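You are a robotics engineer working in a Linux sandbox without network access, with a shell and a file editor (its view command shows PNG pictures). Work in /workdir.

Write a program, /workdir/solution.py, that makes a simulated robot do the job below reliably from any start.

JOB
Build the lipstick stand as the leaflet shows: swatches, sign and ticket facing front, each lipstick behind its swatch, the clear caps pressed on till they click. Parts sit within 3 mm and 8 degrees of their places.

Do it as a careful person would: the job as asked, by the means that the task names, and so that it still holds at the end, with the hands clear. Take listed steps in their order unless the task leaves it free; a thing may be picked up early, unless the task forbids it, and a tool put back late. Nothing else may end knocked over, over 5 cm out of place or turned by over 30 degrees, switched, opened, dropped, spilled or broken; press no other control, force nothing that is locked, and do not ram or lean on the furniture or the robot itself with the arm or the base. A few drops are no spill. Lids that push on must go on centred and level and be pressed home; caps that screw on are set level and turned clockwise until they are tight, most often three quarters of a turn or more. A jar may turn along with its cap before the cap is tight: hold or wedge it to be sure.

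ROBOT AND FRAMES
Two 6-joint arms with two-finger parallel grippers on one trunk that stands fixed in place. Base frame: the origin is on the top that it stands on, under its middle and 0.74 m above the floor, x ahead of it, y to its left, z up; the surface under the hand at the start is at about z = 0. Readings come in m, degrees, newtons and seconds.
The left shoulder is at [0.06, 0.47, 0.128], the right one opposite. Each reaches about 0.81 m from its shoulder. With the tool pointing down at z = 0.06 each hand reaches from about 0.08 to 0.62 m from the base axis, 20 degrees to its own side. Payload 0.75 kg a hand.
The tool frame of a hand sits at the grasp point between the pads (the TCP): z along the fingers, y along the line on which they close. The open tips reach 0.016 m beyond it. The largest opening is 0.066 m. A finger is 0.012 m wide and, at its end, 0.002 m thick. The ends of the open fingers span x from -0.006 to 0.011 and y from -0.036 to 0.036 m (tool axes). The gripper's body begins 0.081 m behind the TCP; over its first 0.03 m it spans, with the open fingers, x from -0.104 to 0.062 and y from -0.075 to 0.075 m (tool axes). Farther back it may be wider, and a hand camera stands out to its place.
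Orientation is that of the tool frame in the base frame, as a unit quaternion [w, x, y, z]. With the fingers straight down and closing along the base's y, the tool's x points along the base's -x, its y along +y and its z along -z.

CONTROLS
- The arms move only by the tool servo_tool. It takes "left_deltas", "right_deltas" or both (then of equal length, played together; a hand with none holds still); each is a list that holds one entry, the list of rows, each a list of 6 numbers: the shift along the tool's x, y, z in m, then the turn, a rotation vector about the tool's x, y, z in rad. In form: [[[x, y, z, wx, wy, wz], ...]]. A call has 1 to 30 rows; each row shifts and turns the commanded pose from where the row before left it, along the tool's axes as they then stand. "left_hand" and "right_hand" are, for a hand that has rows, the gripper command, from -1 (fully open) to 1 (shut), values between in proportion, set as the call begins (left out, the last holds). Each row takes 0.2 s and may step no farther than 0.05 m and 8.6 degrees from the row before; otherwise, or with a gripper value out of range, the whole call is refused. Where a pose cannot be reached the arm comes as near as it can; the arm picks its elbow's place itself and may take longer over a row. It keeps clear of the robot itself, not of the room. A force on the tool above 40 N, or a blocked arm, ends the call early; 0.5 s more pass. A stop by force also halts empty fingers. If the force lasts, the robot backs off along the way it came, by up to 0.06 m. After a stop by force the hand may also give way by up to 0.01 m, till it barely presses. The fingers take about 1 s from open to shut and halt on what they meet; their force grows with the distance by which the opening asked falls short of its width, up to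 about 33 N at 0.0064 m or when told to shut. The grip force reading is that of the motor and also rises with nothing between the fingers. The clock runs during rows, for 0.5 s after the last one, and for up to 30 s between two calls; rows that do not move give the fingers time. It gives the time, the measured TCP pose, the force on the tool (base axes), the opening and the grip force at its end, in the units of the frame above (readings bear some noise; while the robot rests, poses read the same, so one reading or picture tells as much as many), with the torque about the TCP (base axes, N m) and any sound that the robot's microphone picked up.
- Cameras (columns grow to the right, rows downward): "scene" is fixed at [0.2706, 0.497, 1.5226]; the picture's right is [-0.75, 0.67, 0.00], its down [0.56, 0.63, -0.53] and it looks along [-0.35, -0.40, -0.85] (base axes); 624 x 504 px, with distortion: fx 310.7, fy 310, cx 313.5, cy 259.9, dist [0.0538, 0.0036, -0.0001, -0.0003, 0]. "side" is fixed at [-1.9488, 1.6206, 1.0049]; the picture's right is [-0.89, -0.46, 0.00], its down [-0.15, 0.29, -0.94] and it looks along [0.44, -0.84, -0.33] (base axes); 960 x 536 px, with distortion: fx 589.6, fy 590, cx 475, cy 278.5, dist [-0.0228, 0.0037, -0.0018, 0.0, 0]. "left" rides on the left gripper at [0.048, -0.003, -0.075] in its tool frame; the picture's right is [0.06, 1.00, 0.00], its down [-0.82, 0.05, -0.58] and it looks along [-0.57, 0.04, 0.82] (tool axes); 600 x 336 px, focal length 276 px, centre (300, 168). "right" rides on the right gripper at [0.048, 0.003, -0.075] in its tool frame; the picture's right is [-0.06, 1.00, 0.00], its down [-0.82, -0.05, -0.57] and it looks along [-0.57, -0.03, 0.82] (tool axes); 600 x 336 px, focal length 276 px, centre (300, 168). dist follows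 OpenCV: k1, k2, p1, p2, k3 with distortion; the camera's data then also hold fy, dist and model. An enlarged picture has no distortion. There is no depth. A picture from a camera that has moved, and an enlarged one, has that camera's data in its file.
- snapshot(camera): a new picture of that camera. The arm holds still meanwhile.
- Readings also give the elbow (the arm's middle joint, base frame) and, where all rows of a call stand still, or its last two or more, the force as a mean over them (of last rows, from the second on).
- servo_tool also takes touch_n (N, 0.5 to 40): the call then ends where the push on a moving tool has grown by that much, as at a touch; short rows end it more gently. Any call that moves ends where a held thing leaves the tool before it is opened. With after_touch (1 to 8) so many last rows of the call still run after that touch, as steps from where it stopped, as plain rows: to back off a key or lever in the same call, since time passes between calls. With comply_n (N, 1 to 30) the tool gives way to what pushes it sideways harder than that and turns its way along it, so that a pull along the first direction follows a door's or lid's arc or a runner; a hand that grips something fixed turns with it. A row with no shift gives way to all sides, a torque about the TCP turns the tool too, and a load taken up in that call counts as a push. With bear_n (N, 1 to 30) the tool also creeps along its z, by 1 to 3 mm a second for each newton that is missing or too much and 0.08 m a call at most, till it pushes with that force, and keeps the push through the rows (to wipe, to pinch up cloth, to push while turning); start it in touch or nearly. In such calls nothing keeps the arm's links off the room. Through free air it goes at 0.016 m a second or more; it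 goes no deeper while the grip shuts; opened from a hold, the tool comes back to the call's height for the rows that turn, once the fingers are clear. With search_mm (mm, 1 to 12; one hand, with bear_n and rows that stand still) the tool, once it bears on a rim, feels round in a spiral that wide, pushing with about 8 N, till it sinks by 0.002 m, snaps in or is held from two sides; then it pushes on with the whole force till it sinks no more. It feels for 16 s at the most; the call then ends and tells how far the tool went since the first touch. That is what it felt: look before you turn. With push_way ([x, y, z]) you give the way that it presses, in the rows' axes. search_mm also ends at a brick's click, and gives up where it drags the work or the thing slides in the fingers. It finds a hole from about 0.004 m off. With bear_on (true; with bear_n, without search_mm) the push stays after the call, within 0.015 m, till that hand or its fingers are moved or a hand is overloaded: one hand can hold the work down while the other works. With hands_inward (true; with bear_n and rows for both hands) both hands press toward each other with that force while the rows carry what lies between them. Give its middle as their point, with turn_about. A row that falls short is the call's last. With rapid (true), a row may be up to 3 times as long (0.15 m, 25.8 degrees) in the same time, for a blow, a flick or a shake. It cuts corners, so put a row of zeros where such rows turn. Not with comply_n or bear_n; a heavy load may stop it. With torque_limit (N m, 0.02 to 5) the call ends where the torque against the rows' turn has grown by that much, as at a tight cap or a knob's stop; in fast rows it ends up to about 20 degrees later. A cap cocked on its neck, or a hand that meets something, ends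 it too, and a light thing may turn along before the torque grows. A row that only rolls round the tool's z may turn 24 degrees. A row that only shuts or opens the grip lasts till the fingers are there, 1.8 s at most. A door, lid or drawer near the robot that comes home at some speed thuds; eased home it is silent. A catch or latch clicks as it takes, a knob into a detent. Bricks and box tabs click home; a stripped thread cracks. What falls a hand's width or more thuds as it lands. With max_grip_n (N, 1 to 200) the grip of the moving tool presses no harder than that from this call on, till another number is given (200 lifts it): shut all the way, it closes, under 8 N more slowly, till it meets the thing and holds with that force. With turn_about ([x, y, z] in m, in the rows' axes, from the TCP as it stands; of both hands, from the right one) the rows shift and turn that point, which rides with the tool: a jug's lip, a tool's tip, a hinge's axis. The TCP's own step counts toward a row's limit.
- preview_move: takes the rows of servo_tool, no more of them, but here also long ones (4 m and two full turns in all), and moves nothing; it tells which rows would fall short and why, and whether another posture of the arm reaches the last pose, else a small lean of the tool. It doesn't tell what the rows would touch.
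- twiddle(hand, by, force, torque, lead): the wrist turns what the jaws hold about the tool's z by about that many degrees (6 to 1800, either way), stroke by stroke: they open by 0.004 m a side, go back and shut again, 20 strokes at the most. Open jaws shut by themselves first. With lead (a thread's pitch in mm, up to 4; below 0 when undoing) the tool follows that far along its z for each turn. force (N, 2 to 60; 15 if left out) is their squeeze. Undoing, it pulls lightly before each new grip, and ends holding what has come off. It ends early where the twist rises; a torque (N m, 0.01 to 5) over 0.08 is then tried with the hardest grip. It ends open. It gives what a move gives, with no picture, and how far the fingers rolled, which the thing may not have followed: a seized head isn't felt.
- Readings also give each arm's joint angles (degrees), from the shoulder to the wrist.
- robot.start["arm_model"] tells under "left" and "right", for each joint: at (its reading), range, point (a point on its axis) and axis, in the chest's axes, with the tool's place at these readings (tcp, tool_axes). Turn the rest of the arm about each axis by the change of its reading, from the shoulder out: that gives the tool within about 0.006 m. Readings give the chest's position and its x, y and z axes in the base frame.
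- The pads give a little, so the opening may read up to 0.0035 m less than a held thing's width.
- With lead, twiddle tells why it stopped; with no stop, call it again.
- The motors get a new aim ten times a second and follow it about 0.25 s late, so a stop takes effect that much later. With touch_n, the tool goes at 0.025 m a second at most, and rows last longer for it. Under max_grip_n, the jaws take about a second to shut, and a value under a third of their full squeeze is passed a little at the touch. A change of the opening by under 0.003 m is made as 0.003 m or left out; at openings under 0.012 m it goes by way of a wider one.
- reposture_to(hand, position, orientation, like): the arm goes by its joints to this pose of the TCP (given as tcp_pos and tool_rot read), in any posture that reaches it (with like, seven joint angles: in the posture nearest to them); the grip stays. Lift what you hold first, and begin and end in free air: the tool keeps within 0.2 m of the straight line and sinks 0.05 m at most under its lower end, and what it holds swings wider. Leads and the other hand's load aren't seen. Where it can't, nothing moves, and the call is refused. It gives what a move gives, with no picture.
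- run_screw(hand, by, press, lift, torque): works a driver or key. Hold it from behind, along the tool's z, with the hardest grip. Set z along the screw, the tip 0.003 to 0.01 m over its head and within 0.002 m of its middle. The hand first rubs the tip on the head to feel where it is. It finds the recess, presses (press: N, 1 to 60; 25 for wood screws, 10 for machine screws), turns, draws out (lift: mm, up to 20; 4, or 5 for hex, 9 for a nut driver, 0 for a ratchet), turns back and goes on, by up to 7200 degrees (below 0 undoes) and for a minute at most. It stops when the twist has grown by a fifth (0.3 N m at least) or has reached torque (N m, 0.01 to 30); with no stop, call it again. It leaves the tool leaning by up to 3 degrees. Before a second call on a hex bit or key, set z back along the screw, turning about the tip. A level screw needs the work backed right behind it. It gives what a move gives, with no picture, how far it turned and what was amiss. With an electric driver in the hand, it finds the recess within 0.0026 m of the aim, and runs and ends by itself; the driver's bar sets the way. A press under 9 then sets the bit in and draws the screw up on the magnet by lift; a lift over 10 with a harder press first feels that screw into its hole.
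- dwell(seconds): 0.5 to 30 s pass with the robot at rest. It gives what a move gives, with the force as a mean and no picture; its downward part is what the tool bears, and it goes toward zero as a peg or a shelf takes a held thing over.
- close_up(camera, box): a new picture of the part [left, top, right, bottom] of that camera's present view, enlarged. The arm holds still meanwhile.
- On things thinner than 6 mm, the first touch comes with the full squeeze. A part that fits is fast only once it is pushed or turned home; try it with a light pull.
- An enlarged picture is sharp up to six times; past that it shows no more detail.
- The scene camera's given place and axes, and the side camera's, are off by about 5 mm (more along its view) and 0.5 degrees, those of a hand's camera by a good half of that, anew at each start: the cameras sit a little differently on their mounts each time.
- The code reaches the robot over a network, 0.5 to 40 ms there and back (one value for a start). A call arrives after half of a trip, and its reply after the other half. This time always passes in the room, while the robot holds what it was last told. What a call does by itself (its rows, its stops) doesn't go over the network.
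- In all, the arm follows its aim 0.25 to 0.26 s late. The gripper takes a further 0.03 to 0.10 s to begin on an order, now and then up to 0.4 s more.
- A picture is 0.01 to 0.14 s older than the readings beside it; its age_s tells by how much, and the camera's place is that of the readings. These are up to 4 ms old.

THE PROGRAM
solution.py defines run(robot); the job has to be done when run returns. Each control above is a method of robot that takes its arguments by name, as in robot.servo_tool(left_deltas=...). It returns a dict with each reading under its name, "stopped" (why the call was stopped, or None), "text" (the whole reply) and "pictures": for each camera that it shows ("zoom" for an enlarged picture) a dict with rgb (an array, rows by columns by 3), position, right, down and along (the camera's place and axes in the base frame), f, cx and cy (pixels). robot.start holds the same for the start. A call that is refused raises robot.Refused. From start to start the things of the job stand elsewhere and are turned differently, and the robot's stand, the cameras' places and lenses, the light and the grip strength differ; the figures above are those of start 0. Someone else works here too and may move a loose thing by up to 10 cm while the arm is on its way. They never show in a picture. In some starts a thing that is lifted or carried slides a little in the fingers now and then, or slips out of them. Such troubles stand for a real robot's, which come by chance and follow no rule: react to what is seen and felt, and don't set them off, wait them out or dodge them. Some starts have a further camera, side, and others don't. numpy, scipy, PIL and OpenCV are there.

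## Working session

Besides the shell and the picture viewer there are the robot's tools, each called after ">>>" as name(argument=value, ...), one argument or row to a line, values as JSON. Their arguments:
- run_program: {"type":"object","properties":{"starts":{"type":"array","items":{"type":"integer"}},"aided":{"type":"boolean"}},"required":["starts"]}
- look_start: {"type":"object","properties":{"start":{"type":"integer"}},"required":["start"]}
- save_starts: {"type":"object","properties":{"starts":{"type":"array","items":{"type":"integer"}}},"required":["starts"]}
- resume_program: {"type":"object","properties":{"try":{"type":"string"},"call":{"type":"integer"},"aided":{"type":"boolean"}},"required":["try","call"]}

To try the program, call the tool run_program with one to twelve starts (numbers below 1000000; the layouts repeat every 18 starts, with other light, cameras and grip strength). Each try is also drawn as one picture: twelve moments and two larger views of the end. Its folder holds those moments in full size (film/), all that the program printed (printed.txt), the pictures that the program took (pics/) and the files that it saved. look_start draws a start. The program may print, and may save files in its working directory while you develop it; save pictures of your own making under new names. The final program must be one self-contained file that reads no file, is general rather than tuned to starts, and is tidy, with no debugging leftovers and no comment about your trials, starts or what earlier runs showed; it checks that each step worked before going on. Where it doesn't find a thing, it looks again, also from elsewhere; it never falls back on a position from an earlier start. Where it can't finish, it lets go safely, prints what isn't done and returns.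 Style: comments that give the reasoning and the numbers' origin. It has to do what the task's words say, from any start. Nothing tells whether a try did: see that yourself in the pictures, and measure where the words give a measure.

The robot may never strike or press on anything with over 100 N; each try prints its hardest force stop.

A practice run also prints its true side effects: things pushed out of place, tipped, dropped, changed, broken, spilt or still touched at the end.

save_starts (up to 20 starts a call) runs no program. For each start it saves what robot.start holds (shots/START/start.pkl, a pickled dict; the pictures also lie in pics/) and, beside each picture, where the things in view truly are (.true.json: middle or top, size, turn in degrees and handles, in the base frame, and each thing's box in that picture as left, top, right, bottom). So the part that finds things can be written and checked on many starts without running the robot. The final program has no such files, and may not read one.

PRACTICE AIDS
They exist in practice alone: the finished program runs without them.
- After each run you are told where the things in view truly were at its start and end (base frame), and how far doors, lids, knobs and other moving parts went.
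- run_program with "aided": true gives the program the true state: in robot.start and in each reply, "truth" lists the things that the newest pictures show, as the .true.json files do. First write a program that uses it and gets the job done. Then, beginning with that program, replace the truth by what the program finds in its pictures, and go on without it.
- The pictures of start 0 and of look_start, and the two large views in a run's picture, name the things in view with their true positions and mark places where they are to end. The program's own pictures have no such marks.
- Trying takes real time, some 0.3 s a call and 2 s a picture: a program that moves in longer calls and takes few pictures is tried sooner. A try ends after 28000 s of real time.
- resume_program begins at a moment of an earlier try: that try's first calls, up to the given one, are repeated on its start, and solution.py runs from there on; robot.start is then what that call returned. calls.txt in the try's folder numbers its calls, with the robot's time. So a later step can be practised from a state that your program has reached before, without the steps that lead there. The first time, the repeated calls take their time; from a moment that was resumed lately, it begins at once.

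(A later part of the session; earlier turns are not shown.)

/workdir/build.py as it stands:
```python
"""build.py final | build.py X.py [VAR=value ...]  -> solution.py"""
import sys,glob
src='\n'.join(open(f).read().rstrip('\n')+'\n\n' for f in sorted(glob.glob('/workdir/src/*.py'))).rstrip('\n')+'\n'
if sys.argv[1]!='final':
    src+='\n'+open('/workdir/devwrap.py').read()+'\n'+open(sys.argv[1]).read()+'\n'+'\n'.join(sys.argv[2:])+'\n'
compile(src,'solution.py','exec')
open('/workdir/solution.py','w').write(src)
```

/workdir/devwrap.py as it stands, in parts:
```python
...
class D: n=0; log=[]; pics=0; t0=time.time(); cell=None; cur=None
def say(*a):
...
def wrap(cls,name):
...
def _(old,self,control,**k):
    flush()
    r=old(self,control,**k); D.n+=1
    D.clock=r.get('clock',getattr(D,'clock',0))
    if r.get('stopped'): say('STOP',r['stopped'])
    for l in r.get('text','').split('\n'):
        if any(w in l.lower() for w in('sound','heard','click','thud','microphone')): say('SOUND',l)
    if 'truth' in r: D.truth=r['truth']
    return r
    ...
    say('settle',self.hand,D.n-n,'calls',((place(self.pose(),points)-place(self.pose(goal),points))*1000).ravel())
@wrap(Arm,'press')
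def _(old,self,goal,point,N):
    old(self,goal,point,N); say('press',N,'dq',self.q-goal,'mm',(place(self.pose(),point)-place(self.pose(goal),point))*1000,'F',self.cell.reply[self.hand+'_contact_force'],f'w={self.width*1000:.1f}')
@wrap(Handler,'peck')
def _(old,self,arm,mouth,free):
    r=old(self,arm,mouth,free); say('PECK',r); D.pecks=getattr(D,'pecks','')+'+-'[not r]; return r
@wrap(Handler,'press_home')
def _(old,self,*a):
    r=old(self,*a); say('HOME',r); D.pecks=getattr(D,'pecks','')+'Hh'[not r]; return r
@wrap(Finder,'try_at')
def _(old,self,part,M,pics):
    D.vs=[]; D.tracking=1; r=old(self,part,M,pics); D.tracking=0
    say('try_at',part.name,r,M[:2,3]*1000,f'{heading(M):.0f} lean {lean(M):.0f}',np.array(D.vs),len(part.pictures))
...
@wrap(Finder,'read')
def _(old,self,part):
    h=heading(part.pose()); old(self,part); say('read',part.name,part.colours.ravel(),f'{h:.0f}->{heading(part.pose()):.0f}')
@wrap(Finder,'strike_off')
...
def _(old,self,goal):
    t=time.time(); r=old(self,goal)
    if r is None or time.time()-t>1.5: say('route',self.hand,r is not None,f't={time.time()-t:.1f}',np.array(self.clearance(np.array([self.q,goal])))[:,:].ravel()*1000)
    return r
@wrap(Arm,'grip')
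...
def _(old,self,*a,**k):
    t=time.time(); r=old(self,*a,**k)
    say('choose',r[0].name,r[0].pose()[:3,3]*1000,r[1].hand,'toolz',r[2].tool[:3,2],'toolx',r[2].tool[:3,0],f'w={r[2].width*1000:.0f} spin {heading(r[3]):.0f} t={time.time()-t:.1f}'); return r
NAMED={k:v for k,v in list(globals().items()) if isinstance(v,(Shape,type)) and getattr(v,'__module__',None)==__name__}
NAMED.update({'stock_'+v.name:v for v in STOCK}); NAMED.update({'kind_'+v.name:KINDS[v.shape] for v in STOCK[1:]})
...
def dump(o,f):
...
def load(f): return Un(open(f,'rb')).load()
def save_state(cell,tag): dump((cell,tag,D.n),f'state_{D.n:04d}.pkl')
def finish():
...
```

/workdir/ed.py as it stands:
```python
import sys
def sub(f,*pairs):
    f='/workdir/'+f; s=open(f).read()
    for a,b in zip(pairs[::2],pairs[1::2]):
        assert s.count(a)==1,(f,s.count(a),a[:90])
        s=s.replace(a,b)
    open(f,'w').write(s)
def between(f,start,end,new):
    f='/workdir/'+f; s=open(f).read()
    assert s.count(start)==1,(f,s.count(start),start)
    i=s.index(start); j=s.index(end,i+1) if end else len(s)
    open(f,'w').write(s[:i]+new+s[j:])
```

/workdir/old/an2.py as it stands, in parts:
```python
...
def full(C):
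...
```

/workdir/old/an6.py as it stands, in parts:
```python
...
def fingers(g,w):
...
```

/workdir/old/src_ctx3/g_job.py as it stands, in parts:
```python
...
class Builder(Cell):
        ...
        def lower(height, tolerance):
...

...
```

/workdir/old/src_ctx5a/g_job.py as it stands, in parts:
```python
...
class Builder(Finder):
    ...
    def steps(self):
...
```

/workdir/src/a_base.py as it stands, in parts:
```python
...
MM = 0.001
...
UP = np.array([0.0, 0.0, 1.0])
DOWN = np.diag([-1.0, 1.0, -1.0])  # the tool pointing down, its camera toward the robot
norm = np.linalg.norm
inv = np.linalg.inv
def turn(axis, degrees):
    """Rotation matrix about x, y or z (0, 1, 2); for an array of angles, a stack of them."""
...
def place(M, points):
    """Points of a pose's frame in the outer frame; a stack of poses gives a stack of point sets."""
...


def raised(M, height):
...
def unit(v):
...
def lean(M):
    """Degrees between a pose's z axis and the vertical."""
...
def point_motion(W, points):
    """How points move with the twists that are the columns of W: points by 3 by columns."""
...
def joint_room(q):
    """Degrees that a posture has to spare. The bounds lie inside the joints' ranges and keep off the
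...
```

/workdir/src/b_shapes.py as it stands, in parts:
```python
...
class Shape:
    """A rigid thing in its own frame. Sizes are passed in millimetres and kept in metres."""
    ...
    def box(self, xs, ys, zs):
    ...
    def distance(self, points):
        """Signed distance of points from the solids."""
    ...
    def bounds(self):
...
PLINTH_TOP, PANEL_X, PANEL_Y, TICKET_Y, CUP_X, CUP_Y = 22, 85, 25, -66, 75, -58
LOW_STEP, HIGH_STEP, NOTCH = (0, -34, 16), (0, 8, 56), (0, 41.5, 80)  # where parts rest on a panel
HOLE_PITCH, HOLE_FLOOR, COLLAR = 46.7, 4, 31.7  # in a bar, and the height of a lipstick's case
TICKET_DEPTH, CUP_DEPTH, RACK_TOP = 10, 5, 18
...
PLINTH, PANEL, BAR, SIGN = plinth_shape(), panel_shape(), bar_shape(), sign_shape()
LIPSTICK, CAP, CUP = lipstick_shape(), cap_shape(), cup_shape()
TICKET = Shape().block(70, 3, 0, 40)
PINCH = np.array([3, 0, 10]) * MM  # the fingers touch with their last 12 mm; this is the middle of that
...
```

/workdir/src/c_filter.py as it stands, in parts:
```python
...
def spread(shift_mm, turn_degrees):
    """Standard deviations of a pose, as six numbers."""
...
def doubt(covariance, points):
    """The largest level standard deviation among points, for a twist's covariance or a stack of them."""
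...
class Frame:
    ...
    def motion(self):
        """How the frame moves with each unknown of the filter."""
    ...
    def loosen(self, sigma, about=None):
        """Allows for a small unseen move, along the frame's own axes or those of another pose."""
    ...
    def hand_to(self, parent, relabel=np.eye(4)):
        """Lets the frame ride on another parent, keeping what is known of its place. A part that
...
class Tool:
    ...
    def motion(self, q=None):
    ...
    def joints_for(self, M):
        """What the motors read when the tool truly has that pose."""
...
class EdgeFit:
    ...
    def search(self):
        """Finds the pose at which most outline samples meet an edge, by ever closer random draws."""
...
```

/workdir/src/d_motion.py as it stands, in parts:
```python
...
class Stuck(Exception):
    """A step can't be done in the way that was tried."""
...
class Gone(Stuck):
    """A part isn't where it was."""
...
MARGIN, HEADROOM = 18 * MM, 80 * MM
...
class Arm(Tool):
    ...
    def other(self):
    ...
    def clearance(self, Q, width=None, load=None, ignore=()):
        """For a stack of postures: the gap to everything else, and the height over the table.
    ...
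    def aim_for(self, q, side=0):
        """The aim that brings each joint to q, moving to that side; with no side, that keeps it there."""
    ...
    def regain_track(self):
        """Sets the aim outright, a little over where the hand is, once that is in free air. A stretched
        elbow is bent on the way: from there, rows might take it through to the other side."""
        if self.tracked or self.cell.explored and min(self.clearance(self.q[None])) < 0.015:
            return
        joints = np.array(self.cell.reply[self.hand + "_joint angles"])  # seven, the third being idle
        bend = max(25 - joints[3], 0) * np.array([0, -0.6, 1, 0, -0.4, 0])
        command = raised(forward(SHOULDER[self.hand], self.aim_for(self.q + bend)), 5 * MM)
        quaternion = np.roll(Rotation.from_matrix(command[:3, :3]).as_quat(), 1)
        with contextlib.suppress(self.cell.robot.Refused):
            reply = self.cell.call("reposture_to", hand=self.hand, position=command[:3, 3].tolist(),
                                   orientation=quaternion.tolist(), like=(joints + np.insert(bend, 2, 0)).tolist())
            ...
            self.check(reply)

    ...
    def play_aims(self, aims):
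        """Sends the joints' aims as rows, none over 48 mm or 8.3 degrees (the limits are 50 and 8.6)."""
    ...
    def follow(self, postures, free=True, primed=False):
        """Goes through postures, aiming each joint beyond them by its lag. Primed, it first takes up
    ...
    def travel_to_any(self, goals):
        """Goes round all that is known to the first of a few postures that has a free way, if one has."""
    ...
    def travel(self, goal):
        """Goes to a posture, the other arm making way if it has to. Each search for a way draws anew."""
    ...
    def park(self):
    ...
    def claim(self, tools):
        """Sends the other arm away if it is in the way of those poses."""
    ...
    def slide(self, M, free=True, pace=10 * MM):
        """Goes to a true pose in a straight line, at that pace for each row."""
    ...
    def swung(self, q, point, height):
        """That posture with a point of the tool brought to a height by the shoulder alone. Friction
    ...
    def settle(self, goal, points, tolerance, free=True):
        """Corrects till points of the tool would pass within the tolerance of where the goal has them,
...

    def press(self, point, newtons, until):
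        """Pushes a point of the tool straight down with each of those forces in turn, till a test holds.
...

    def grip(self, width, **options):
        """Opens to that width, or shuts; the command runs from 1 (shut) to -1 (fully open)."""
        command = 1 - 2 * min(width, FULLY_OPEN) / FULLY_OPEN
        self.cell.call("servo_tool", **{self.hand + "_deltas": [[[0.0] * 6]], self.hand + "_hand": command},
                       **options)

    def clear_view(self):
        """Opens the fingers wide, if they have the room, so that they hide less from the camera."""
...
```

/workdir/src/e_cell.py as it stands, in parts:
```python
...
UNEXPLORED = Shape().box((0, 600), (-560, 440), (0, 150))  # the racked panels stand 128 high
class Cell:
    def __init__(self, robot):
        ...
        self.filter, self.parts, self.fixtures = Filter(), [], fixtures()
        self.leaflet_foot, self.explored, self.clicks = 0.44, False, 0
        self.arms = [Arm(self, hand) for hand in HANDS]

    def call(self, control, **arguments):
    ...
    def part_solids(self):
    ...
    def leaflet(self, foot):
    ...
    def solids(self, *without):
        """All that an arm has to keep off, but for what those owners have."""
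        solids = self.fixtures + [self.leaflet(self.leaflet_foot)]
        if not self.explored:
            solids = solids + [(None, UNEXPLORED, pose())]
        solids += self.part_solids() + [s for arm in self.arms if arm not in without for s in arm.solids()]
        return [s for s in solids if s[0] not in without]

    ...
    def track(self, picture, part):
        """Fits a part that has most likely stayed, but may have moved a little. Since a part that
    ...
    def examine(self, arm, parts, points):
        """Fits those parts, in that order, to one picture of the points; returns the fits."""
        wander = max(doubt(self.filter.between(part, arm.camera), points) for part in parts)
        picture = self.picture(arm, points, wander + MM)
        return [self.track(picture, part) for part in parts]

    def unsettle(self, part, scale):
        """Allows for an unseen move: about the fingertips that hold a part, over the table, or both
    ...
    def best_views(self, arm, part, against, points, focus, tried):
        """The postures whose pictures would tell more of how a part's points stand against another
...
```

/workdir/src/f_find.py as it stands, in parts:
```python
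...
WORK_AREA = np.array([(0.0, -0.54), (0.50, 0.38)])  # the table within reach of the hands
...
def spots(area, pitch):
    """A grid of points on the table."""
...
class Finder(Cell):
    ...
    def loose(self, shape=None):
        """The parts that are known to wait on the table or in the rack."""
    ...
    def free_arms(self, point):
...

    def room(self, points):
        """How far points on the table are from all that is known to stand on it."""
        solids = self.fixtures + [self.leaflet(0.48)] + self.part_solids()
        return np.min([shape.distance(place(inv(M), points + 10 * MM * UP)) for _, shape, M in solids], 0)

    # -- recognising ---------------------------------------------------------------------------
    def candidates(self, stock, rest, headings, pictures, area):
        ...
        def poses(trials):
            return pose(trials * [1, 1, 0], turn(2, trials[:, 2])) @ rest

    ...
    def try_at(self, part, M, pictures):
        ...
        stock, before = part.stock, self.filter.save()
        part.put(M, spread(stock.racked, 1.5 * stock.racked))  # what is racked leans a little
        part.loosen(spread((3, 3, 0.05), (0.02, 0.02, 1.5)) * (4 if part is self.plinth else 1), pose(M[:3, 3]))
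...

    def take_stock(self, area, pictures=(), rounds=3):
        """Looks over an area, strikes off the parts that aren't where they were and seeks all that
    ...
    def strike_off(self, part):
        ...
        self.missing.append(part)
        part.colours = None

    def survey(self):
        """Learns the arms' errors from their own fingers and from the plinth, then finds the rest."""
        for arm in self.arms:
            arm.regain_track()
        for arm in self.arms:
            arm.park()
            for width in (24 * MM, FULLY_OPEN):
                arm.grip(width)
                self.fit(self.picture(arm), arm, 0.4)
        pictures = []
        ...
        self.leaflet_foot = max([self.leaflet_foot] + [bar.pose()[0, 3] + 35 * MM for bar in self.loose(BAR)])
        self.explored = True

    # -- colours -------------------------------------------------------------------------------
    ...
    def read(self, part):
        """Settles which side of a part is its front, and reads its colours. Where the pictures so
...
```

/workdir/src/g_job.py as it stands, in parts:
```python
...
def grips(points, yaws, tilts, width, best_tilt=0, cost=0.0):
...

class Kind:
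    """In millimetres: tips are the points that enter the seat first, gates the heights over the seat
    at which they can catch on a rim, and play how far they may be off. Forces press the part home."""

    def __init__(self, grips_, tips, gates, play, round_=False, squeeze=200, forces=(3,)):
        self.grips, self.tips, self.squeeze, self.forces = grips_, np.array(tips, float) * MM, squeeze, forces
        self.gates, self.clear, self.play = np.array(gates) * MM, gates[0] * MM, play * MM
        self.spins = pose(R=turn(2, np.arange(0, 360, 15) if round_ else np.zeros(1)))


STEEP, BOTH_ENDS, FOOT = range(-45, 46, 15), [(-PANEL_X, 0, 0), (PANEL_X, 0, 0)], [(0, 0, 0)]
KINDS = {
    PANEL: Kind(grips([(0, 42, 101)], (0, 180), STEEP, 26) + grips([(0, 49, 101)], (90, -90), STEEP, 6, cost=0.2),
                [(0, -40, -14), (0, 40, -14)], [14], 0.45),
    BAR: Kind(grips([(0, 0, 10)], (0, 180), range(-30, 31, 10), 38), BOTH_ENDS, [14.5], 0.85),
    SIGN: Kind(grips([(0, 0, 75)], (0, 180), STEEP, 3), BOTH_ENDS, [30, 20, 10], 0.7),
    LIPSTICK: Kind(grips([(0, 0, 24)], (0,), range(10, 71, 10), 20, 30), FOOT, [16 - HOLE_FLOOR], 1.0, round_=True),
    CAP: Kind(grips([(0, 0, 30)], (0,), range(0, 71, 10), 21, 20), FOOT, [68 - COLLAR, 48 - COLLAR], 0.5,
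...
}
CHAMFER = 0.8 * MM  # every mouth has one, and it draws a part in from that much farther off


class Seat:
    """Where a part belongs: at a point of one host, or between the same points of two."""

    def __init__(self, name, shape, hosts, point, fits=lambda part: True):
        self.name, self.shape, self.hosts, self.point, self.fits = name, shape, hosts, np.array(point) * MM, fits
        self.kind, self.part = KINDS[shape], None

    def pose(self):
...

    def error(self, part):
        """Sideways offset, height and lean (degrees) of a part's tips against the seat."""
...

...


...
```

```bash
cd /workdir && cat > t.py <<'E'
from ed import *
f='src/g_job.py'
between(f,'class Kind:','STEEP, BOTH_ENDS','''class Kind:
    """In millimetres: tips are the points that enter the seat first, gates the heights over the seat
    at which they can catch on a rim, and play how far they may be off. A round part may be held at
    any spin about its axis, and where it lies on its side also across its waist."""

    def __init__(self, grips_, tips, gates, play, waist=None):
        self.grips, self.tips, self.play = grips_, np.array(tips, float) * MM, play * MM
        self.gates, self.clear = np.array(gates) * MM, gates[0] * MM
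        self.spins = pose(R=turn(2, np.arange(0, 360, 15) if waist else np.zeros(1)))
        across = [*range(75, 121, 15), *range(-120, -59, 15)] if waist else []
        self.other_grips = grips([(0, 0, waist)], (0,), across, grips_[0].width / MM, 90)


''')
between(f,'    LIPSTICK: Kind(','CHAMFER =','''    LIPSTICK: Kind(grips([(0, 0, 24)], (0,), range(10, 71, 10), 20, 30), FOOT, [16 - HOLE_FLOOR], 1.0, 22),
    CAP: Kind(grips([(0, 0, 30)], (0,), range(0, 71, 10), 21, 20), FOOT, [68 - COLLAR, 48 - COLLAR], 0.5, 23),
    TICKET: Kind(grips([(0, 0, 31)], (0, 180), STEEP, 3), [(-35, 0, 0), (35, 0, 0)], [TICKET_DEPTH], 0.5),
    CUP: Kind(grips([(0, 0, 31)], (0,), range(0, 71, 10), 35.6, 20), FOOT, [CUP_DEPTH], 0.7, 21),
}
''')
sub(f,'''off


class Seat:''','''off
CAP_FORCES = range(4, 29, 4)  # newtons; a push fit takes 5 to 25, and the robot stops at 40 with its friction


class Seat:''','self.kind, self.part = KINDS[shape], None','self.kind, self.part, self.clicked = KINDS[shape], None, False')
between(f,'    def error(self, part):',None,'''    def error(self):
        """Sideways offset, height and lean (degrees) of the part's tips against the seat."""
        M = inv(self.pose()) @ self.part.pose()
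        off = place(M, self.kind.tips) - self.kind.tips
        return norm(off[:, :2], axis=1).max(), off[:, 2].max(), lean(M)

    def is_down(self):
        """A part that has caught on a rim stands as high as that gate."""
        return self.error()[1] < min(4 * MM, 0.65 * self.kind.gates[-1])

    def is_right(self):
        """The job allows 3 mm and 8 degrees."""
        return self.is_down() and self.error()[0] < 3 * MM and self.error()[2] < 7

    def ends(self):
        """The tips that go to each host, and how much their place against it is in doubt."""
        ends = np.split(place(self.part.pose(), self.kind.tips), len(self.hosts))
        return ends, np.array([doubt(host.filter.between(self.part, host), end) for host, end in zip(self.hosts, ends)])

    def pin(self):
        """Tells the filter that the tips rest on the seat's floor, within the play."""
        for host, tip in zip(itertools.cycle(self.hosts), self.kind.tips):
            at, due = place(self.part.pose(), tip), place(host.pose(), self.point + tip * (len(self.hosts) == 1))
            H = point_motion(self.part.motion() - host.motion(), [at])[0]
            host.filter.observe(H, due - at, [self.kind.play, self.kind.play, 0.3 * MM])


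# ----------------------------------------------------------------------------------------------
# Taking a part and seating it
# ----------------------------------------------------------------------------------------------
LOOK_BACK = 60 * MM  # this far back along the fingers, the camera sees the whole part above their tips
OPEN_TO_TAKE, OPEN_TO_LEAVE = 18 * MM, 10 * MM
LIFT = 42 * MM  # which takes any part out of the rack or its seat


def backed(M, distance):
    return M @ pose(-distance * UP)


class Handler(Finder):
    def __init__(self, robot):
        super().__init__(robot)
        self.tried_grips = []

    # -- choosing a grip -----------------------------------------------------------------------
    def ease(self, arm, tools, lift, width, ignore):
        """How easily each of an array of poses is entered along the fingers and left upward."""
        ways = np.stack([tools, backed(tools, 25 * MM), backed(tools, LOOK_BACK), raised(tools, lift)], -3)
        Q = arm.joints_for(ways)
        room = joint_room(Q).min(-1)
        near, score = room > 0, np.full(room.shape, -np.inf)
        if near.any():
            gaps, heights = arm.clearance(Q[near][:, :3].reshape(-1, 6), width, np.zeros((0, 3)), [arm.other, *ignore])
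            gap = np.where(heights > 0, gaps, 0).reshape(-1, 3).min(1)
            fine = 1.5 * np.tanh(room[near] / 15) + 1.5 * np.tanh(gap / (7 * MM)) - np.abs(Q[near][:, 0, 3]) / 200
            score[near] = np.where(gap > 1.5 * MM, fine, -np.inf)
        return score

    def ease_at_seat(self, arm, seat, tool, width):
        """For each spin of a part that has the tool at that pose in its own frame."""
        return self.ease(arm, seat.pose() @ seat.kind.spins @ tool, seat.kind.clear + 15 * MM, width + OPEN_TO_LEAVE,
                         [seat.part or arm])

    def ways(self, seat, poses, ignore=()):
        """Each arm and grip that can fill a seat, and how easily from each of those poses at each spin."""
        for arm, grip in itertools.product(self.arms, seat.kind.grips):
            put = self.ease_at_seat(arm, seat, grip.tool, grip.width).max() - grip.cost
            if put > -np.inf:
                tools = poses[:, None] @ seat.kind.spins @ grip.tool
                yield arm, grip, put + self.ease(arm, tools, LIFT, grip.width + OPEN_TO_TAKE, ignore)

    def choose(self, parts, seat):
        """The part, arm, grip and spin that are easiest both where the part is and at its seat, if any do."""
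        best = (-np.inf, None)
        for arm, grip, scores in self.ways(seat, np.array([part.pose() for part in parts])):
            for part, by_spin in zip(parts, scores):
                score = by_spin.max() - 0.5 * self.tried_grips.count((part, arm, grip))
                if score > best[0]:
                    best = (score, (part, arm, grip, seat.kind.spins[by_spin.argmax()]))
        return best[1]

    def move_aside(self, part, seat):
        """Sets a part that no hand can take straight to its seat down at a place, and in a way, that one can."""
        kind, free = seat.kind, spots(WORK_AREA, 0.02)
        free = free[(self.room(free) > 45 * MM) & (self.floor(free) == 0)]
        rests = np.array([pose(point, turn(2, self.rng.uniform(0, 360))) @ rest
                          for point in self.rng.choice(free, 50) for rest, _ in part.stock.rests])
        onward = np.full(len(rests), -np.inf)
        for _, _, scores in self.ways(seat, rests, [part]):
            onward = np.maximum(onward, scores.max(1))
        rests, onward = rests[np.argsort(-onward)[:30], None] @ kind.spins, -np.sort(-onward)[:30, None]
        best = (-np.inf,)
        for arm, grip in itertools.product(self.arms, kind.grips + kind.other_grips):
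            take = self.ease(arm, part.pose() @ kind.spins @ grip.tool, LIFT, grip.width + OPEN_TO_TAKE, [])
            if take.max() > -np.inf:
                scores = take.max() + onward + self.ease(arm, rests @ grip.tool, LIFT, grip.width + OPEN_TO_LEAVE, [part])
                score = scores.max() - 0.5 * self.tried_grips.count((part, arm, grip))
                if score > best[0]:
                    best = (score, arm, grip, kind.spins[take.argmax()], rests.reshape(-1, 4, 4)[scores.argmax()])
        if best[0] == -np.inf or part.stock.racked:
            raise Stuck(f"no hand can take the {part.name} to its place")
        _, arm, grip, spin, rest = best
        self.take(part, arm, grip, spin)
        self.set_down(arm, rest)

    # -- taking and leaving --------------------------------------------------------------------
    def confirm(self, arm, part):
        """Measures a part with that hand's camera."""
        if part not in self.examine(arm, [part], place(part.pose(), part.shape.corners)):
            raise Gone(part)

    def take(self, part, arm, grip, spin):
        tips = PINCH + np.outer((-0.5, 0.5), (0, grip.width, 0))
        self.tried_grips.append((part, arm, grip))
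        part.hand_to(part.parent, spin)

        def tool():
            return part.pose() @ grip.tool

        arm.claim([tool(), backed(tool(), LOOK_BACK), raised(tool(), LIFT)])
        arm.grip(grip.width + OPEN_TO_TAKE)
        arm.travel(arm.joints_for(backed(tool(), LOOK_BACK)))
        self.confirm(arm, part)
        arm.slide(backed(tool(), 25 * MM))
        arm.settle(arm.joints_for(backed(tool(), 25 * MM)), tips, 1.5 * MM)
        self.confirm(arm, part)
        arm.slide(tool(), pace=6 * MM)
        arm.settle(arm.joints_for(tool()), tips, 0.7 * MM)
        arm.grip(0)
        if not max(-4.5 * MM, -0.7 * grip.width) < arm.width - grip.width < 2 * MM:  # the pads give 3.5 mm
            raise Gone(part)
        part.taken_from = part.pose()
        part.hand_to(arm)
        part.loosen(spread((0.7, 1, 0.7), 1.2), arm.pose() @ pose(PINCH))
        arm.held, arm.held_width, part.sunk = part, arm.width, -1.0
        arm.slide(raised(arm.pose(), LIFT), free=False, pace=6 * MM)

    def let_go(self, arm, parent):
        """Takes the push off, opens and backs away along the fingers."""
        part, arm.held = arm.held, None
        part.hand_to(parent)
        part.loosen(spread(0.7, 1))
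        arm.play_aims([arm.aim_for(arm.q)])
        arm.grip(arm.held_width + OPEN_TO_LEAVE + MM)
        arm.slide(backed(arm.pose(), LOOK_BACK))

    def set_down(self, arm, M):
        """Leaves the held part at that pose on the table."""
        part = arm.held
        arm.claim([M @ inv(part.local)])
        arm.travel(arm.joints_for(raised(M, LIFT) @ inv(part.local)))
        self.examine(arm, [part], place(part.pose(), part.shape.corners))
        arm.slide(raised(M, 6 * MM) @ inv(part.local), pace=6 * MM)
        arm.slide(raised(M, -1.5 * MM) @ inv(part.local), free=False, pace=2.5 * MM)
        self.let_go(arm, None)
        part.put(M, spread(1.5, 1))

    # -- seating -------------------------------------------------------------------------------
    def inspect(self, arm, seat):
        """Fits a seat's part and hosts to a picture of that hand; returns those that were made out."""
        return self.examine(arm, [*seat.hosts, seat.part], place(seat.part.pose(), seat.shape.corners))

    def observe(self, arm, seat, tried):
        """The same, from where a free hand best sees the end of the part that is most in doubt."""
        ends, doubts = seat.ends()
        for k in np.argsort(-doubts):
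            corners = MM * np.array(list(itertools.product((-15, 15), (-15, 15), (-20, 35))))
            focus = (ends[k][:, None] + corners).reshape(-1, 3)
            if arm.travel_to_any(self.best_views(arm, seat.part, seat.hosts[k], ends[k], focus, tried)):
                tried.append(arm.camera.pose()[:3, 3])
                return self.examine(arm, [*seat.hosts, seat.part], focus)
        return set()

    def align(self, arm, seat, tried, least):
        """Looks from the holding hand, then at least so often from the other, till part and seat are
        known against each other to under a third of what the mouth takes."""
        made_out = self.inspect(arm, seat)
        for looks in range(3):
            if (looks >= least and seat.ends()[1].max() < (seat.kind.play + CHAMFER) / 3.5
                    and made_out >= {seat.part, *seat.hosts}):
                break
            made_out |= self.observe(arm.other, seat, tried)
        if made_out.isdisjoint(seat.hosts):
            raise Gone(self.plinth)
        if seat.part not in made_out:
            self.set_down(arm, seat.part.taken_from)
            raise Gone(seat.part)

    def peck(self, arm, mouth, free):
        """Dips the tips from just over a pose to just under it; False if they land on a rim there."""
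        kind = KINDS[arm.held.shape]
        tips = place(arm.held.local, kind.tips)
        tip = tips.mean(0)
        level = place(mouth, tip)[2]
        hover = arm.swung(arm.joints_for(mouth), tip, level + 3 * MM)
        arm.slide(arm.pose(hover), free, pace=4 * MM)
        arm.settle(hover, tips, 0.5 * kind.play, free)
        for dip in (3.5 * MM, 6 * MM):
            arm.follow(np.linspace(arm.q, arm.swung(arm.q, tip, level - dip), 4)[1:], free=False)
            if place(arm.pose(), tip)[2] < level - 2.2 * MM:
                return True
        arm.follow([arm.swung(arm.q, tip, level + 5 * MM)], free=False, primed=True)
        return False

    def enter(self, arm, seat, tool):
        """Passes the gates one by one, after a miss trying a little to either side, and goes down."""
        kind = seat.kind
        for gate in kind.gates:
            free = gate == kind.clear or seat.shape is CAP  # a cap has 2.5 mm round the lipstick's bullet
            aside = unit(np.r_[self.rng.standard_normal(2), 0]) * (kind.play + CHAMFER) * 0.7
            if not any(self.peck(arm, pose(side * aside) @ tool(gate), free) for side in (0, 1, -1)):
                return False
        arm.slide(tool(-MM), free=False, pace=2.5 * MM)
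        if seat.shape is not CAP:
            arm.press(seat.part.local[:3, 3], [3])
            self.inspect(arm, seat)
        return seat.is_down()

    def click(self, arm, seat, point, clicks):
        """Presses ever harder till a click has been heard since there were so many."""
        with contextlib.suppress(Stuck):  # the robot's own limit on force may end it first
            arm.press(point, CAP_FORCES, lambda: self.clicks > clicks)
        seat.clicked = self.clicks > clicks

    def put(self, arm, seat):
        part, kind, clicks, tried = seat.part, seat.kind, self.clicks, []
        spin = kind.spins[self.ease_at_seat(arm, seat, inv(part.local), arm.width).argmax()]

        def tool(height):
            return raised(seat.pose(), height) @ spin @ inv(part.local)

        arm.other.clear_view()
        front = pose(-12 * MM * seat.pose()[:3, 1] * (part.shape is BAR))  # lets the camera see the pegs
        arm.claim([tool(0), tool(kind.clear + 20 * MM)])
        arm.travel(arm.joints_for(front @ tool(kind.clear + 20 * MM)))
        for attempt in range(4):
            arm.slide(front @ tool(kind.clear + 8 * MM))
            self.align(arm, seat, tried, min(attempt, 1))
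            arm.claim([tool(0), backed(tool(0), LOOK_BACK)])
            entered = self.enter(arm, seat, tool)
            for host in seat.hosts:  # every touch may have shifted them a little
                self.unsettle(host, 0.3)
            if entered:
                if part.shape is CAP:
                    self.click(arm, seat, part.local[:3, 3], clicks)
                return self.let_go(arm, self.plinth)
            self.unsettle(part, 0.3)
            rise = np.clip(kind.clear + 8 * MM - seat.error()[1], 5 * MM, 60 * MM)
            arm.slide(raised(arm.pose(), rise), free=False, pace=5 * MM)
        raise Stuck(f"the {part.name} doesn't go into its place")

    def push_home(self, seat):
        """Presses a cap that slid in the fingers before it clicked, now with the shut fingertips on its top."""
        cap, tip = seat.part, MM * np.array([6, 0, 16])
        holds = np.vstack([seat.kind.spins @ pose(CAP.bounds[1] * UP, turn(1, -tilt) @ DOWN) @ pose(-tip)
                           for tilt in range(0, 41, 10)])
        scores = {arm: self.ease(arm, cap.pose() @ holds, LIFT, 0, [cap]) for arm in self.arms}
        arm = max(scores, key=lambda one: scores[one].max())

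        def tool(height):
            return raised(cap.pose(), height) @ holds[scores[arm].argmax()]

        arm.claim([tool(0), tool(LIFT)])
        arm.grip(0)
        arm.travel(arm.joints_for(tool(30 * MM)))
        self.inspect(arm, seat)
        arm.slide(tool(5 * MM), pace=5 * MM)
        arm.settle(arm.joints_for(tool(5 * MM)), [tip], MM)
        clicks = self.clicks
        arm.slide(tool(-MM), free=False, pace=2.5 * MM)
        self.click(arm, seat, tip, clicks)
        arm.slide(raised(arm.pose(), LIFT), free=False, pace=5 * MM)
        if not seat.clicked:
            raise Stuck("the cap doesn't click")

    def sits(self, seat, arm=None):
        """True if a seat's part is seen to sit right, by that hand from where it is or by either from elsewhere."""
        made_out, tried = self.inspect(arm, seat) if arm else set(), []
        for observer in [*self.free_arms(seat.pose()[:3, 3]) * 2, None]:
            # A clear cap may not show against the sign, but one that clicked is on its lipstick.
            seen = seat.part in made_out or seat.clicked and seat.hosts[0] in made_out
            if observer is None or seen and seat.is_right():
                break
            self.unsettle(seat.part, 1)
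            made_out |= self.observe(observer, seat, tried)
        if not seen:
            raise Gone(seat.part)
        return seat.is_right()


# ----------------------------------------------------------------------------------------------
# The job
# ----------------------------------------------------------------------------------------------
class Builder(Handler):
    def __init__(self, robot):
        super().__init__(robot)
        self.done = []

    def colours(self, shape):
        """All known parts of a shape, with their colours read."""
        parts = [part for part in self.parts if part.shape is shape]
        for part in parts:
            if part.colours is None:
                self.read(part)
        return parts

    def ranked(self, shape, paler):
        """A test for the paler, or the darker, of the two bars or cups."""
        def fits(part):
            return part is (max if paler else min)(self.colours(shape), key=lambda one: one.colours.mean())
        return fits

    def matching(self, swatches, number):
        """A test for the lipstick that goes with one of the swatches. Light and shade change the
        brightness more than the hue, and all six are matched together."""
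        def fits(part):
            sticks = self.colours(LIPSTICK)
            gap = swatches[:, None] - np.array([stick.colours[0] for stick in sticks])
            rows, columns = linear_sum_assignment(gap.var(-1) + 0.15 * gap.mean(-1) ** 2)
            return (number, sticks.index(part)) in zip(rows, columns)
        return fits

    def seats(self):
        """The leaflet's steps. The back row comes before the front row, which would be in its way."""
        plinth, names = [self.plinth], ("left", "middle", "right")
        for side in (1, -1):
            yield Seat(f"{names[side + 1]} panel", PANEL, plinth, (side * PANEL_X, PANEL_Y, PLINTH_TOP))
        panels = [seat.part for seat in self.done[1::-1]]
        yield Seat("pale bar", BAR, panels, LOW_STEP, self.ranked(BAR, True))
        yield Seat("dark bar", BAR, panels, HIGH_STEP, self.ranked(BAR, False))
        bars = [seat.part for seat in self.done[3:1:-1]]
        yield Seat("sign", SIGN, panels, NOTCH)
        swatches = np.vstack([bar.colours for bar in bars])
        holes = list(itertools.product(zip(("back", "front"), bars), zip(names, (-HOLE_PITCH, 0, HOLE_PITCH))))
        for k, ((row, bar), (name, x)) in enumerate(holes):
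            yield Seat(f"{row} {name} lipstick", LIPSTICK, [bar], (x, 0, HOLE_FLOOR), self.matching(swatches, k))
        for seat in self.done[5:11]:
            yield Seat(f"cap of the {seat.name}", CAP, [seat.part], (0, 0, COLLAR))
        yield Seat("ticket", TICKET, plinth, (0, TICKET_Y, PLINTH_TOP - TICKET_DEPTH))
        for name, side in (("white cup", -1), ("grey cup", 1)):
            yield Seat(name, CUP, plinth, (side * CUP_X, CUP_Y, PLINTH_TOP - CUP_DEPTH), self.ranked(CUP, side < 0))

    def fetch(self, seat):
        """Takes the part that belongs in a seat, and returns the arm that has it."""
        if any(part.shape is seat.shape for part in self.missing) and (seat.shape is not CAP or not self.loose(CAP)):
            self.take_stock(WORK_AREA)
        self.colours(seat.shape)
        parts = [seat.part] if seat.part else list(filter(seat.fits, self.loose(seat.shape)))
        if not parts:
            raise Stuck(f"the {seat.name} is nowhere to be seen")
        for _ in range(3):
            choice = self.choose(parts, seat)
            if choice:
                self.take(*choice)
                seat.part, seat.clicked = choice[0], False
                return choice[1]
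            self.move_aside(parts[0], seat)
        raise Stuck(f"no hand can take the {seat.name} to its place")

    def fill(self, seat):
        """One try at a seat, going on from wherever the last one ended."""
        arm = next((arm for arm in self.arms if arm.held), None)
        if arm and arm.held is not seat.part:
            self.set_down(arm, arm.held.taken_from)
            arm = None
        if arm or not (seat.part and seat.part.parent and self.sits(seat)):
            arm = arm or self.fetch(seat)
            self.put(arm, seat)
            if not self.sits(seat, arm):
                raise Stuck(f"the {seat.name} doesn't sit right")
        if seat.shape is CAP and not seat.clicked:
            self.push_home(seat)
        seat.pin()

    def recover(self, trouble, seat):
        """Gets the hands into free air and finds out where things are now."""
        lost = trouble.part if isinstance(trouble, Gone) else None
        for arm in self.arms:
            if arm.holds():
                arm.slide(raised(arm.pose(), 25 * MM), free=False, pace=5 * MM)
            elif arm.held:
                lost = arm.held
                self.let_go(arm, None)
                if lost is seat.part and seat.error()[0] < 5 * MM:  # it may have dropped into its place
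                    lost.put(inv(self.plinth.pose()) @ seat.pose(), spread(1, 1.5), self.plinth)
                    lost = None
            elif min(arm.clearance(arm.q[None])) < MARGIN:
                arm.grip(max(arm.width, 30 * MM))
                arm.slide(backed(arm.pose(), 40 * MM), free=False)
        if lost is not None:
            if lost is seat.part:
                seat.part = None
            self.seek(lost)

    def persist(self, action, seat=None):
        """Does a step, recovering from whatever goes wrong, up to eight times."""
        trouble = None
        for _ in range(8):
            try:
                if trouble:
                    self.recover(trouble, seat)
                return action(seat) if seat else action()
            except Stuck as error:
                print(f"Setback at the {seat.name if seat else 'survey'}: {error}.")
                trouble = error
        raise trouble

    def withdraw(self):
        """Sets down what a hand still holds, where it was taken from, and parks both arms."""
        for arm in self.arms:
            if arm.holds():
                self.set_down(arm, arm.held.taken_from)
            elif arm.held:
                self.let_go(arm, None)
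        for arm in self.arms * 2:
            arm.park()


def run(robot):
    builder, doing = Builder(robot), "finding the parts"
    try:
        builder.persist(builder.survey)
        for seat in builder.seats():
            doing = seat.name
            builder.persist(builder.fill, seat)
            builder.done.append(seat)
        print("The stand is built.")
    except Stuck as trouble:
        print(f"Not done: {doing} ({trouble}), nor the leaflet's steps after it.")
    try:
        builder.withdraw()
    except Stuck as trouble:
        print(f"The arms could not withdraw: {trouble}")
''')
sub('src/d_motion.py','def press(self, point, newtons, until):','def press(self, point, newtons, until=lambda: False):',
'''    def grip(self, width, **options):''','''    def grip(self, width):''',
'''        self.cell.call("servo_tool", **{self.hand + "_deltas": [[[0.0] * 6]], self.hand + "_hand": command},
                       **options)''','''        self.cell.call("servo_tool", **{self.hand + "_deltas": [[[0.0] * 6]], self.hand + "_hand": command})''')
f='src/e_cell.py'
sub(f,'''one picture of the points; returns the fits."""''','''one picture of the points; returns those that were made out."""''',
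'return [self.track(picture, part) for part in parts]','return {part for part in parts if self.track(picture, part).passed}',
'self.leaflet_foot, self.explored, self.clicks = 0.44, False, 0','self.leaflet_foot, self.rack, self.clicks = 0.44, None, 0',
'''        solids = self.fixtures + [self.leaflet(self.leaflet_foot)]
        if not self.explored:
            solids = solids + [(None, UNEXPLORED, pose())]
''','''        solids = self.fixtures + [self.leaflet(self.leaflet_foot), (None, self.rack or UNEXPLORED, pose())]
''')
sub('src/d_motion.py','self.cell.explored and','self.cell.rack and')
f='src/f_find.py'
sub(f,'''        self.explored = True
''','''        racked = np.vstack([place(part.pose(), part.shape.corners) for part in self.parts if part.stock.racked] + [[0.3, 0.3, 0]])
        self.rack = Shape().box(*(np.c_[racked.min(0), racked.max(0)][:2] / MM + [-25, 25]), (0, RACK_TOP))
''',
'''    def room(self, points):
        """How far points on the table are from all that is known to stand on it."""
        solids = self.fixtures + [self.leaflet(0.48)] + self.part_solids()
        return np.min([shape.distance(place(inv(M), points + 10 * MM * UP)) for _, shape, M in solids], 0)
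''','''    def floor(self, points):
        """The height at which a part would come to lie over points of the table. At first all stand on that."""
        heights = np.zeros(len(points))
        for shape, M in ((self.rack, pose()), (PLINTH, self.plinth.pose())) if self.rack and self.plinth in self.parts else ():
            heights[shape.distance(place(inv(M), points + 10 * MM * UP)) < 0] = shape.bounds[1][2]
        return heights

    def room(self, points):
        """How far a part over points of the table would be from all that is known to stand there."""
        solids = self.fixtures + [self.leaflet(0.48)] + [s for s in self.part_solids() if s[0].parent not in self.missing]
        points = points + np.outer(self.floor(points) + 10 * MM, UP)
        return np.min([shape.distance(place(inv(M), points)) for _, shape, M in solids], 0)
''',
'''            return pose(trials * [1, 1, 0], turn(2, trials[:, 2])) @ rest''',
'''            points = trials * [1, 1, 0]
            return raised(pose(points, turn(2, trials[:, 2])) @ rest, self.floor(points) * (not stock.racked))''',
'''        part.put(M, spread(stock.racked, 1.5 * stock.racked))  # what is racked leans a little''',
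'''        part.put(M, spread(1, 1.5) * (stock.racked or lean(M) > 45))  # what is racked, or lies, may be aslant''',
'''        part.colours = None

''','''        part.colours = None

    def seek(self, part):
        """Looks for a part round its last place; somebody may have moved it by 0.1 m, or it fell."""
        reach = 0.11 + np.ptp(part.shape.bounds, axis=0).max() / 3
        around = part.pose()[:2, 3] + np.array([[-reach], [reach]])
        if part in self.parts:
            self.strike_off(part)
        self.take_stock(np.clip(around, *WORK_AREA))

''')
E
python t.py && python build.py final && python -c "import solution" && awk 'length>120{print FILENAME": "FNR": "length}' src/*.py
```

```text
src/f_find.py: 134: 127
src/f_find.py: 140: 122
src/f_find.py: 181: 121
src/f_find.py: 280: 130
src/g_job.py: 154: 122
```

```bash
cd /workdir && cat > t.py <<'E'
from ed import *
f='src/f_find.py'
sub(f,'''        racked = np.vstack([place(part.pose(), part.shape.corners) for part in self.parts if part.stock.racked] + [[0.3, 0.3, 0]])
        self.rack = Shape().box(*(np.c_[racked.min(0), racked.max(0)][:2] / MM + [-25, 25]), (0, RACK_TOP))
''','''        racked = [place(part.pose(), part.shape.corners)[:, :2] / MM for part in self.parts if part.stock.racked]
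        if not racked:
            raise Stuck("the rack is nowhere to be seen")
        self.rack = Shape().box(*np.c_[np.vstack(racked).min(0) - 25, np.vstack(racked).max(0) + 25], (0, RACK_TOP))
''','''        for shape, M in ((self.rack, pose()), (PLINTH, self.plinth.pose())) if self.rack and self.plinth in self.parts else ():
            heights[shape.distance(place(inv(M), points + 10 * MM * UP)) < 0] = shape.bounds[1][2]
''','''        if self.rack and self.plinth in self.parts:
            for shape, M in ((self.rack, pose()), (PLINTH, self.plinth.pose())):
                heights[shape.distance(place(inv(M), points + 10 * MM * UP)) < 0] = shape.bounds[1][2]
''','''        solids = self.fixtures + [self.leaflet(0.48)] + [s for s in self.part_solids() if s[0].parent not in self.missing]
''','''        solids = [solid for solid in self.part_solids() if solid[0].parent not in self.missing]
        solids += self.fixtures + [self.leaflet(0.48)]
''')
f='devwrap.py'
between(f,"@wrap(Arm,'press')","@wrap(Handler,'peck')","""@wrap(Arm,'press')
def _(old,self,point,N,until=lambda:False):
    q0=self.q; n=[0]
    def tell():
        if n[0]: say('press',list(N)[n[0]-1],'dq',self.q-q0,'mm',(place(self.pose(),point)-place(self.pose(q0),point))*1000,'F',self.cell.reply[self.hand+'_contact_force'],f'w={self.width*1000:.1f}')
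        n[0]+=1
    def u():
        tell(); r=until()
        if r: D.pecks=getattr(D,'pecks','')+f'({list(N)[max(n[0]-2,0)]})'; n[0]=0
        return r
    old(self,point,N,u); tell()
""")
sub(f,"@wrap(Handler,'press_home')","@wrap(Handler,'enter')",
"""def _(old,self,part):
    e=old(self,part); say('seat error',part.name,f'{e[0]*1000:.2f} {e[1]*1000:.2f} {e[2]:.1f}'); return e""",
"""def _(old,self):
    e=old(self); s=f'{e[0]*1000:.2f} {e[1]*1000:.2f} {e[2]:.1f}'
    if s!=getattr(D,'se',0): say('seat error',self.part.name,s)
    D.se=s; return e""",
"    t=time.time(); r=old(self,*a,**k)\n    say('choose'","    t=time.time(); r=old(self,*a,**k)\n    if not r: say('choose NONE'); return r\n    say('choose'",
"""        if any(w in l.lower() for w in('sound','heard','click','thud','microphone')): say('SOUND',l)""",
"""        if l and not re.match(r'(clock|(left|right)_[a-z_ ]+|chest \\w+|(left|right) joints allow.*|age_s|truth):|stopped',l) and 'pictures' not in l and control not in('snapshot','close_up'): say('TEXT',l[:200])""",
"say('route',self.hand,r is not None,f't={time.time()-t:.1f}',np.array(self.clearance(np.array([self.q,goal])))[:,:].ravel()*1000)",
"say('route',self.hand,r is not None,f't={time.time()-t:.1f}',np.array(self.clearance(np.array([self.q,goal])))[:,:].ravel()*1000)\n    if r is None and hasattr(D,'robot'): D.light=1; dump((self,goal),f'r{D.n:04d}.pkl'); D.light=0",
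"    if r.get('stopped'): say('STOP',r['stopped'])","    if r.get('stopped'): say('STOP',r['stopped'])\n    if 'heard' in r.get('text',''): say('SOUND',re.search('heard.*',r['text']).group(0))")
open('devwrap.py','a').write("""@wrap(Builder,'recover')
def _(old,self,trouble,seat):
    say('TROUBLE',seat and seat.name,trouble); D.pecks=getattr(D,'pecks','')+'!'; old(self,trouble,seat)
@wrap(Handler,'move_aside')
def _(old,self,part,seat):
    say('MOVE_ASIDE',part.name); old(self,part,seat); say('moved to',part.pose()[:3,3]*1000,part.pose()[:3,2])
""")
E
python t.py; cat > x5.py <<'E'
import resource
def run(robot):
    D.robot=robot; summary=[]
    try:
        if RESUME: c,_,D.n=load(RESUME)
        else:
            c=Builder(robot); c.persist(c.survey); say('SURVEYED missing',[p.name for p in c.missing])
            if c.missing: print('missing',[p.name for p in c.missing])
        for k,seat in enumerate(c.seats()):
            if k<len(c.done): continue
            if k>LAST: break
            save_state(c,k); say('STEP',k,seat.name); D.pecks=''
            try: c.persist(c.fill,seat); c.done.append(seat)
            finally: summary.append(f'{k}{D.pecks}')
            say('DONE',k,D.pecks)
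        save_state(c,99); c.withdraw()
    except Exception: say(traceback.format_exc()); print(traceback.format_exc()[-400:])
    print(' '.join(summary),f'{resource.getrusage(0).ru_maxrss>>10}MB cpu {time.process_time():.0f}')
    finish()
E
cat > x8.py <<'E'
def run(robot):
    D.robot=robot; summary=[]
    try:
        c=Builder(robot); c.persist(c.survey); say('SURVEYED missing',[p.name for p in c.missing])
        if c.missing: print('missing',[p.name for p in c.missing])
        pl=[c.plinth]
        seats=[Seat("ticket", TICKET, pl, (0, TICKET_Y, PLINTH_TOP - TICKET_DEPTH))]+[Seat(name, CUP, pl, (side * CUP_X, CUP_Y, PLINTH_TOP - CUP_DEPTH), c.ranked(CUP, side < 0)) for name, side in (("white cup", -1), ("grey cup", 1))]
        for part in c.loose():
            if lean(part.pose())>45:
                save_state(c,0); arm=c.free_arms(part.pose()[:3,3])[0]; tried=[]
                pts=place(part.pose(),part.shape.corners)
                for k in range(4):
                    c.unsettle(part,1)
                    if arm.travel_to_any(c.best_views(arm,part,arm,pts,pts,tried)):
                        tried.append(arm.camera.pose()[:3,3]); c.examine(arm,[part],pts)
                seat=Seat('x',CAP,pl,(0,33,22+56+4+32))
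                for _ in range(3):
                    ch=c.choose([part],seat)
                    if ch: break
                    c.move_aside(part,seat)
                c.take(*ch); arm=ch[1]
                M=pose(part.taken_from[:3,3]*[1,1,0])@KINDS[CAP].spins
                s=c.ease(arm,M@inv(part.local),LIFT,.032,[]); print('standing ease',s.max())
                c.set_down(arm,M[s.argmax()] if s.max()>-9 else part.taken_from); c.confirm(arm,part)
        for k,seat in enumerate(seats):
            save_state(c,k); say('STEP',k,seat.name); D.pecks=''
            try: c.fill(seat)
            except Stuck as e:
                print(e); say('TROUBLE',e)
                if any(a.held for a in c.arms): c.withdraw()
            summary.append(f'{k}{D.pecks}')
        c.withdraw()
    except Exception: say(traceback.format_exc()); print(traceback.format_exc()[-400:])
    print(' '.join(summary)); finish()
E
python build.py x8.py SAVE_PICS=True && python -c "import solution"
```

```text
(no output)
```

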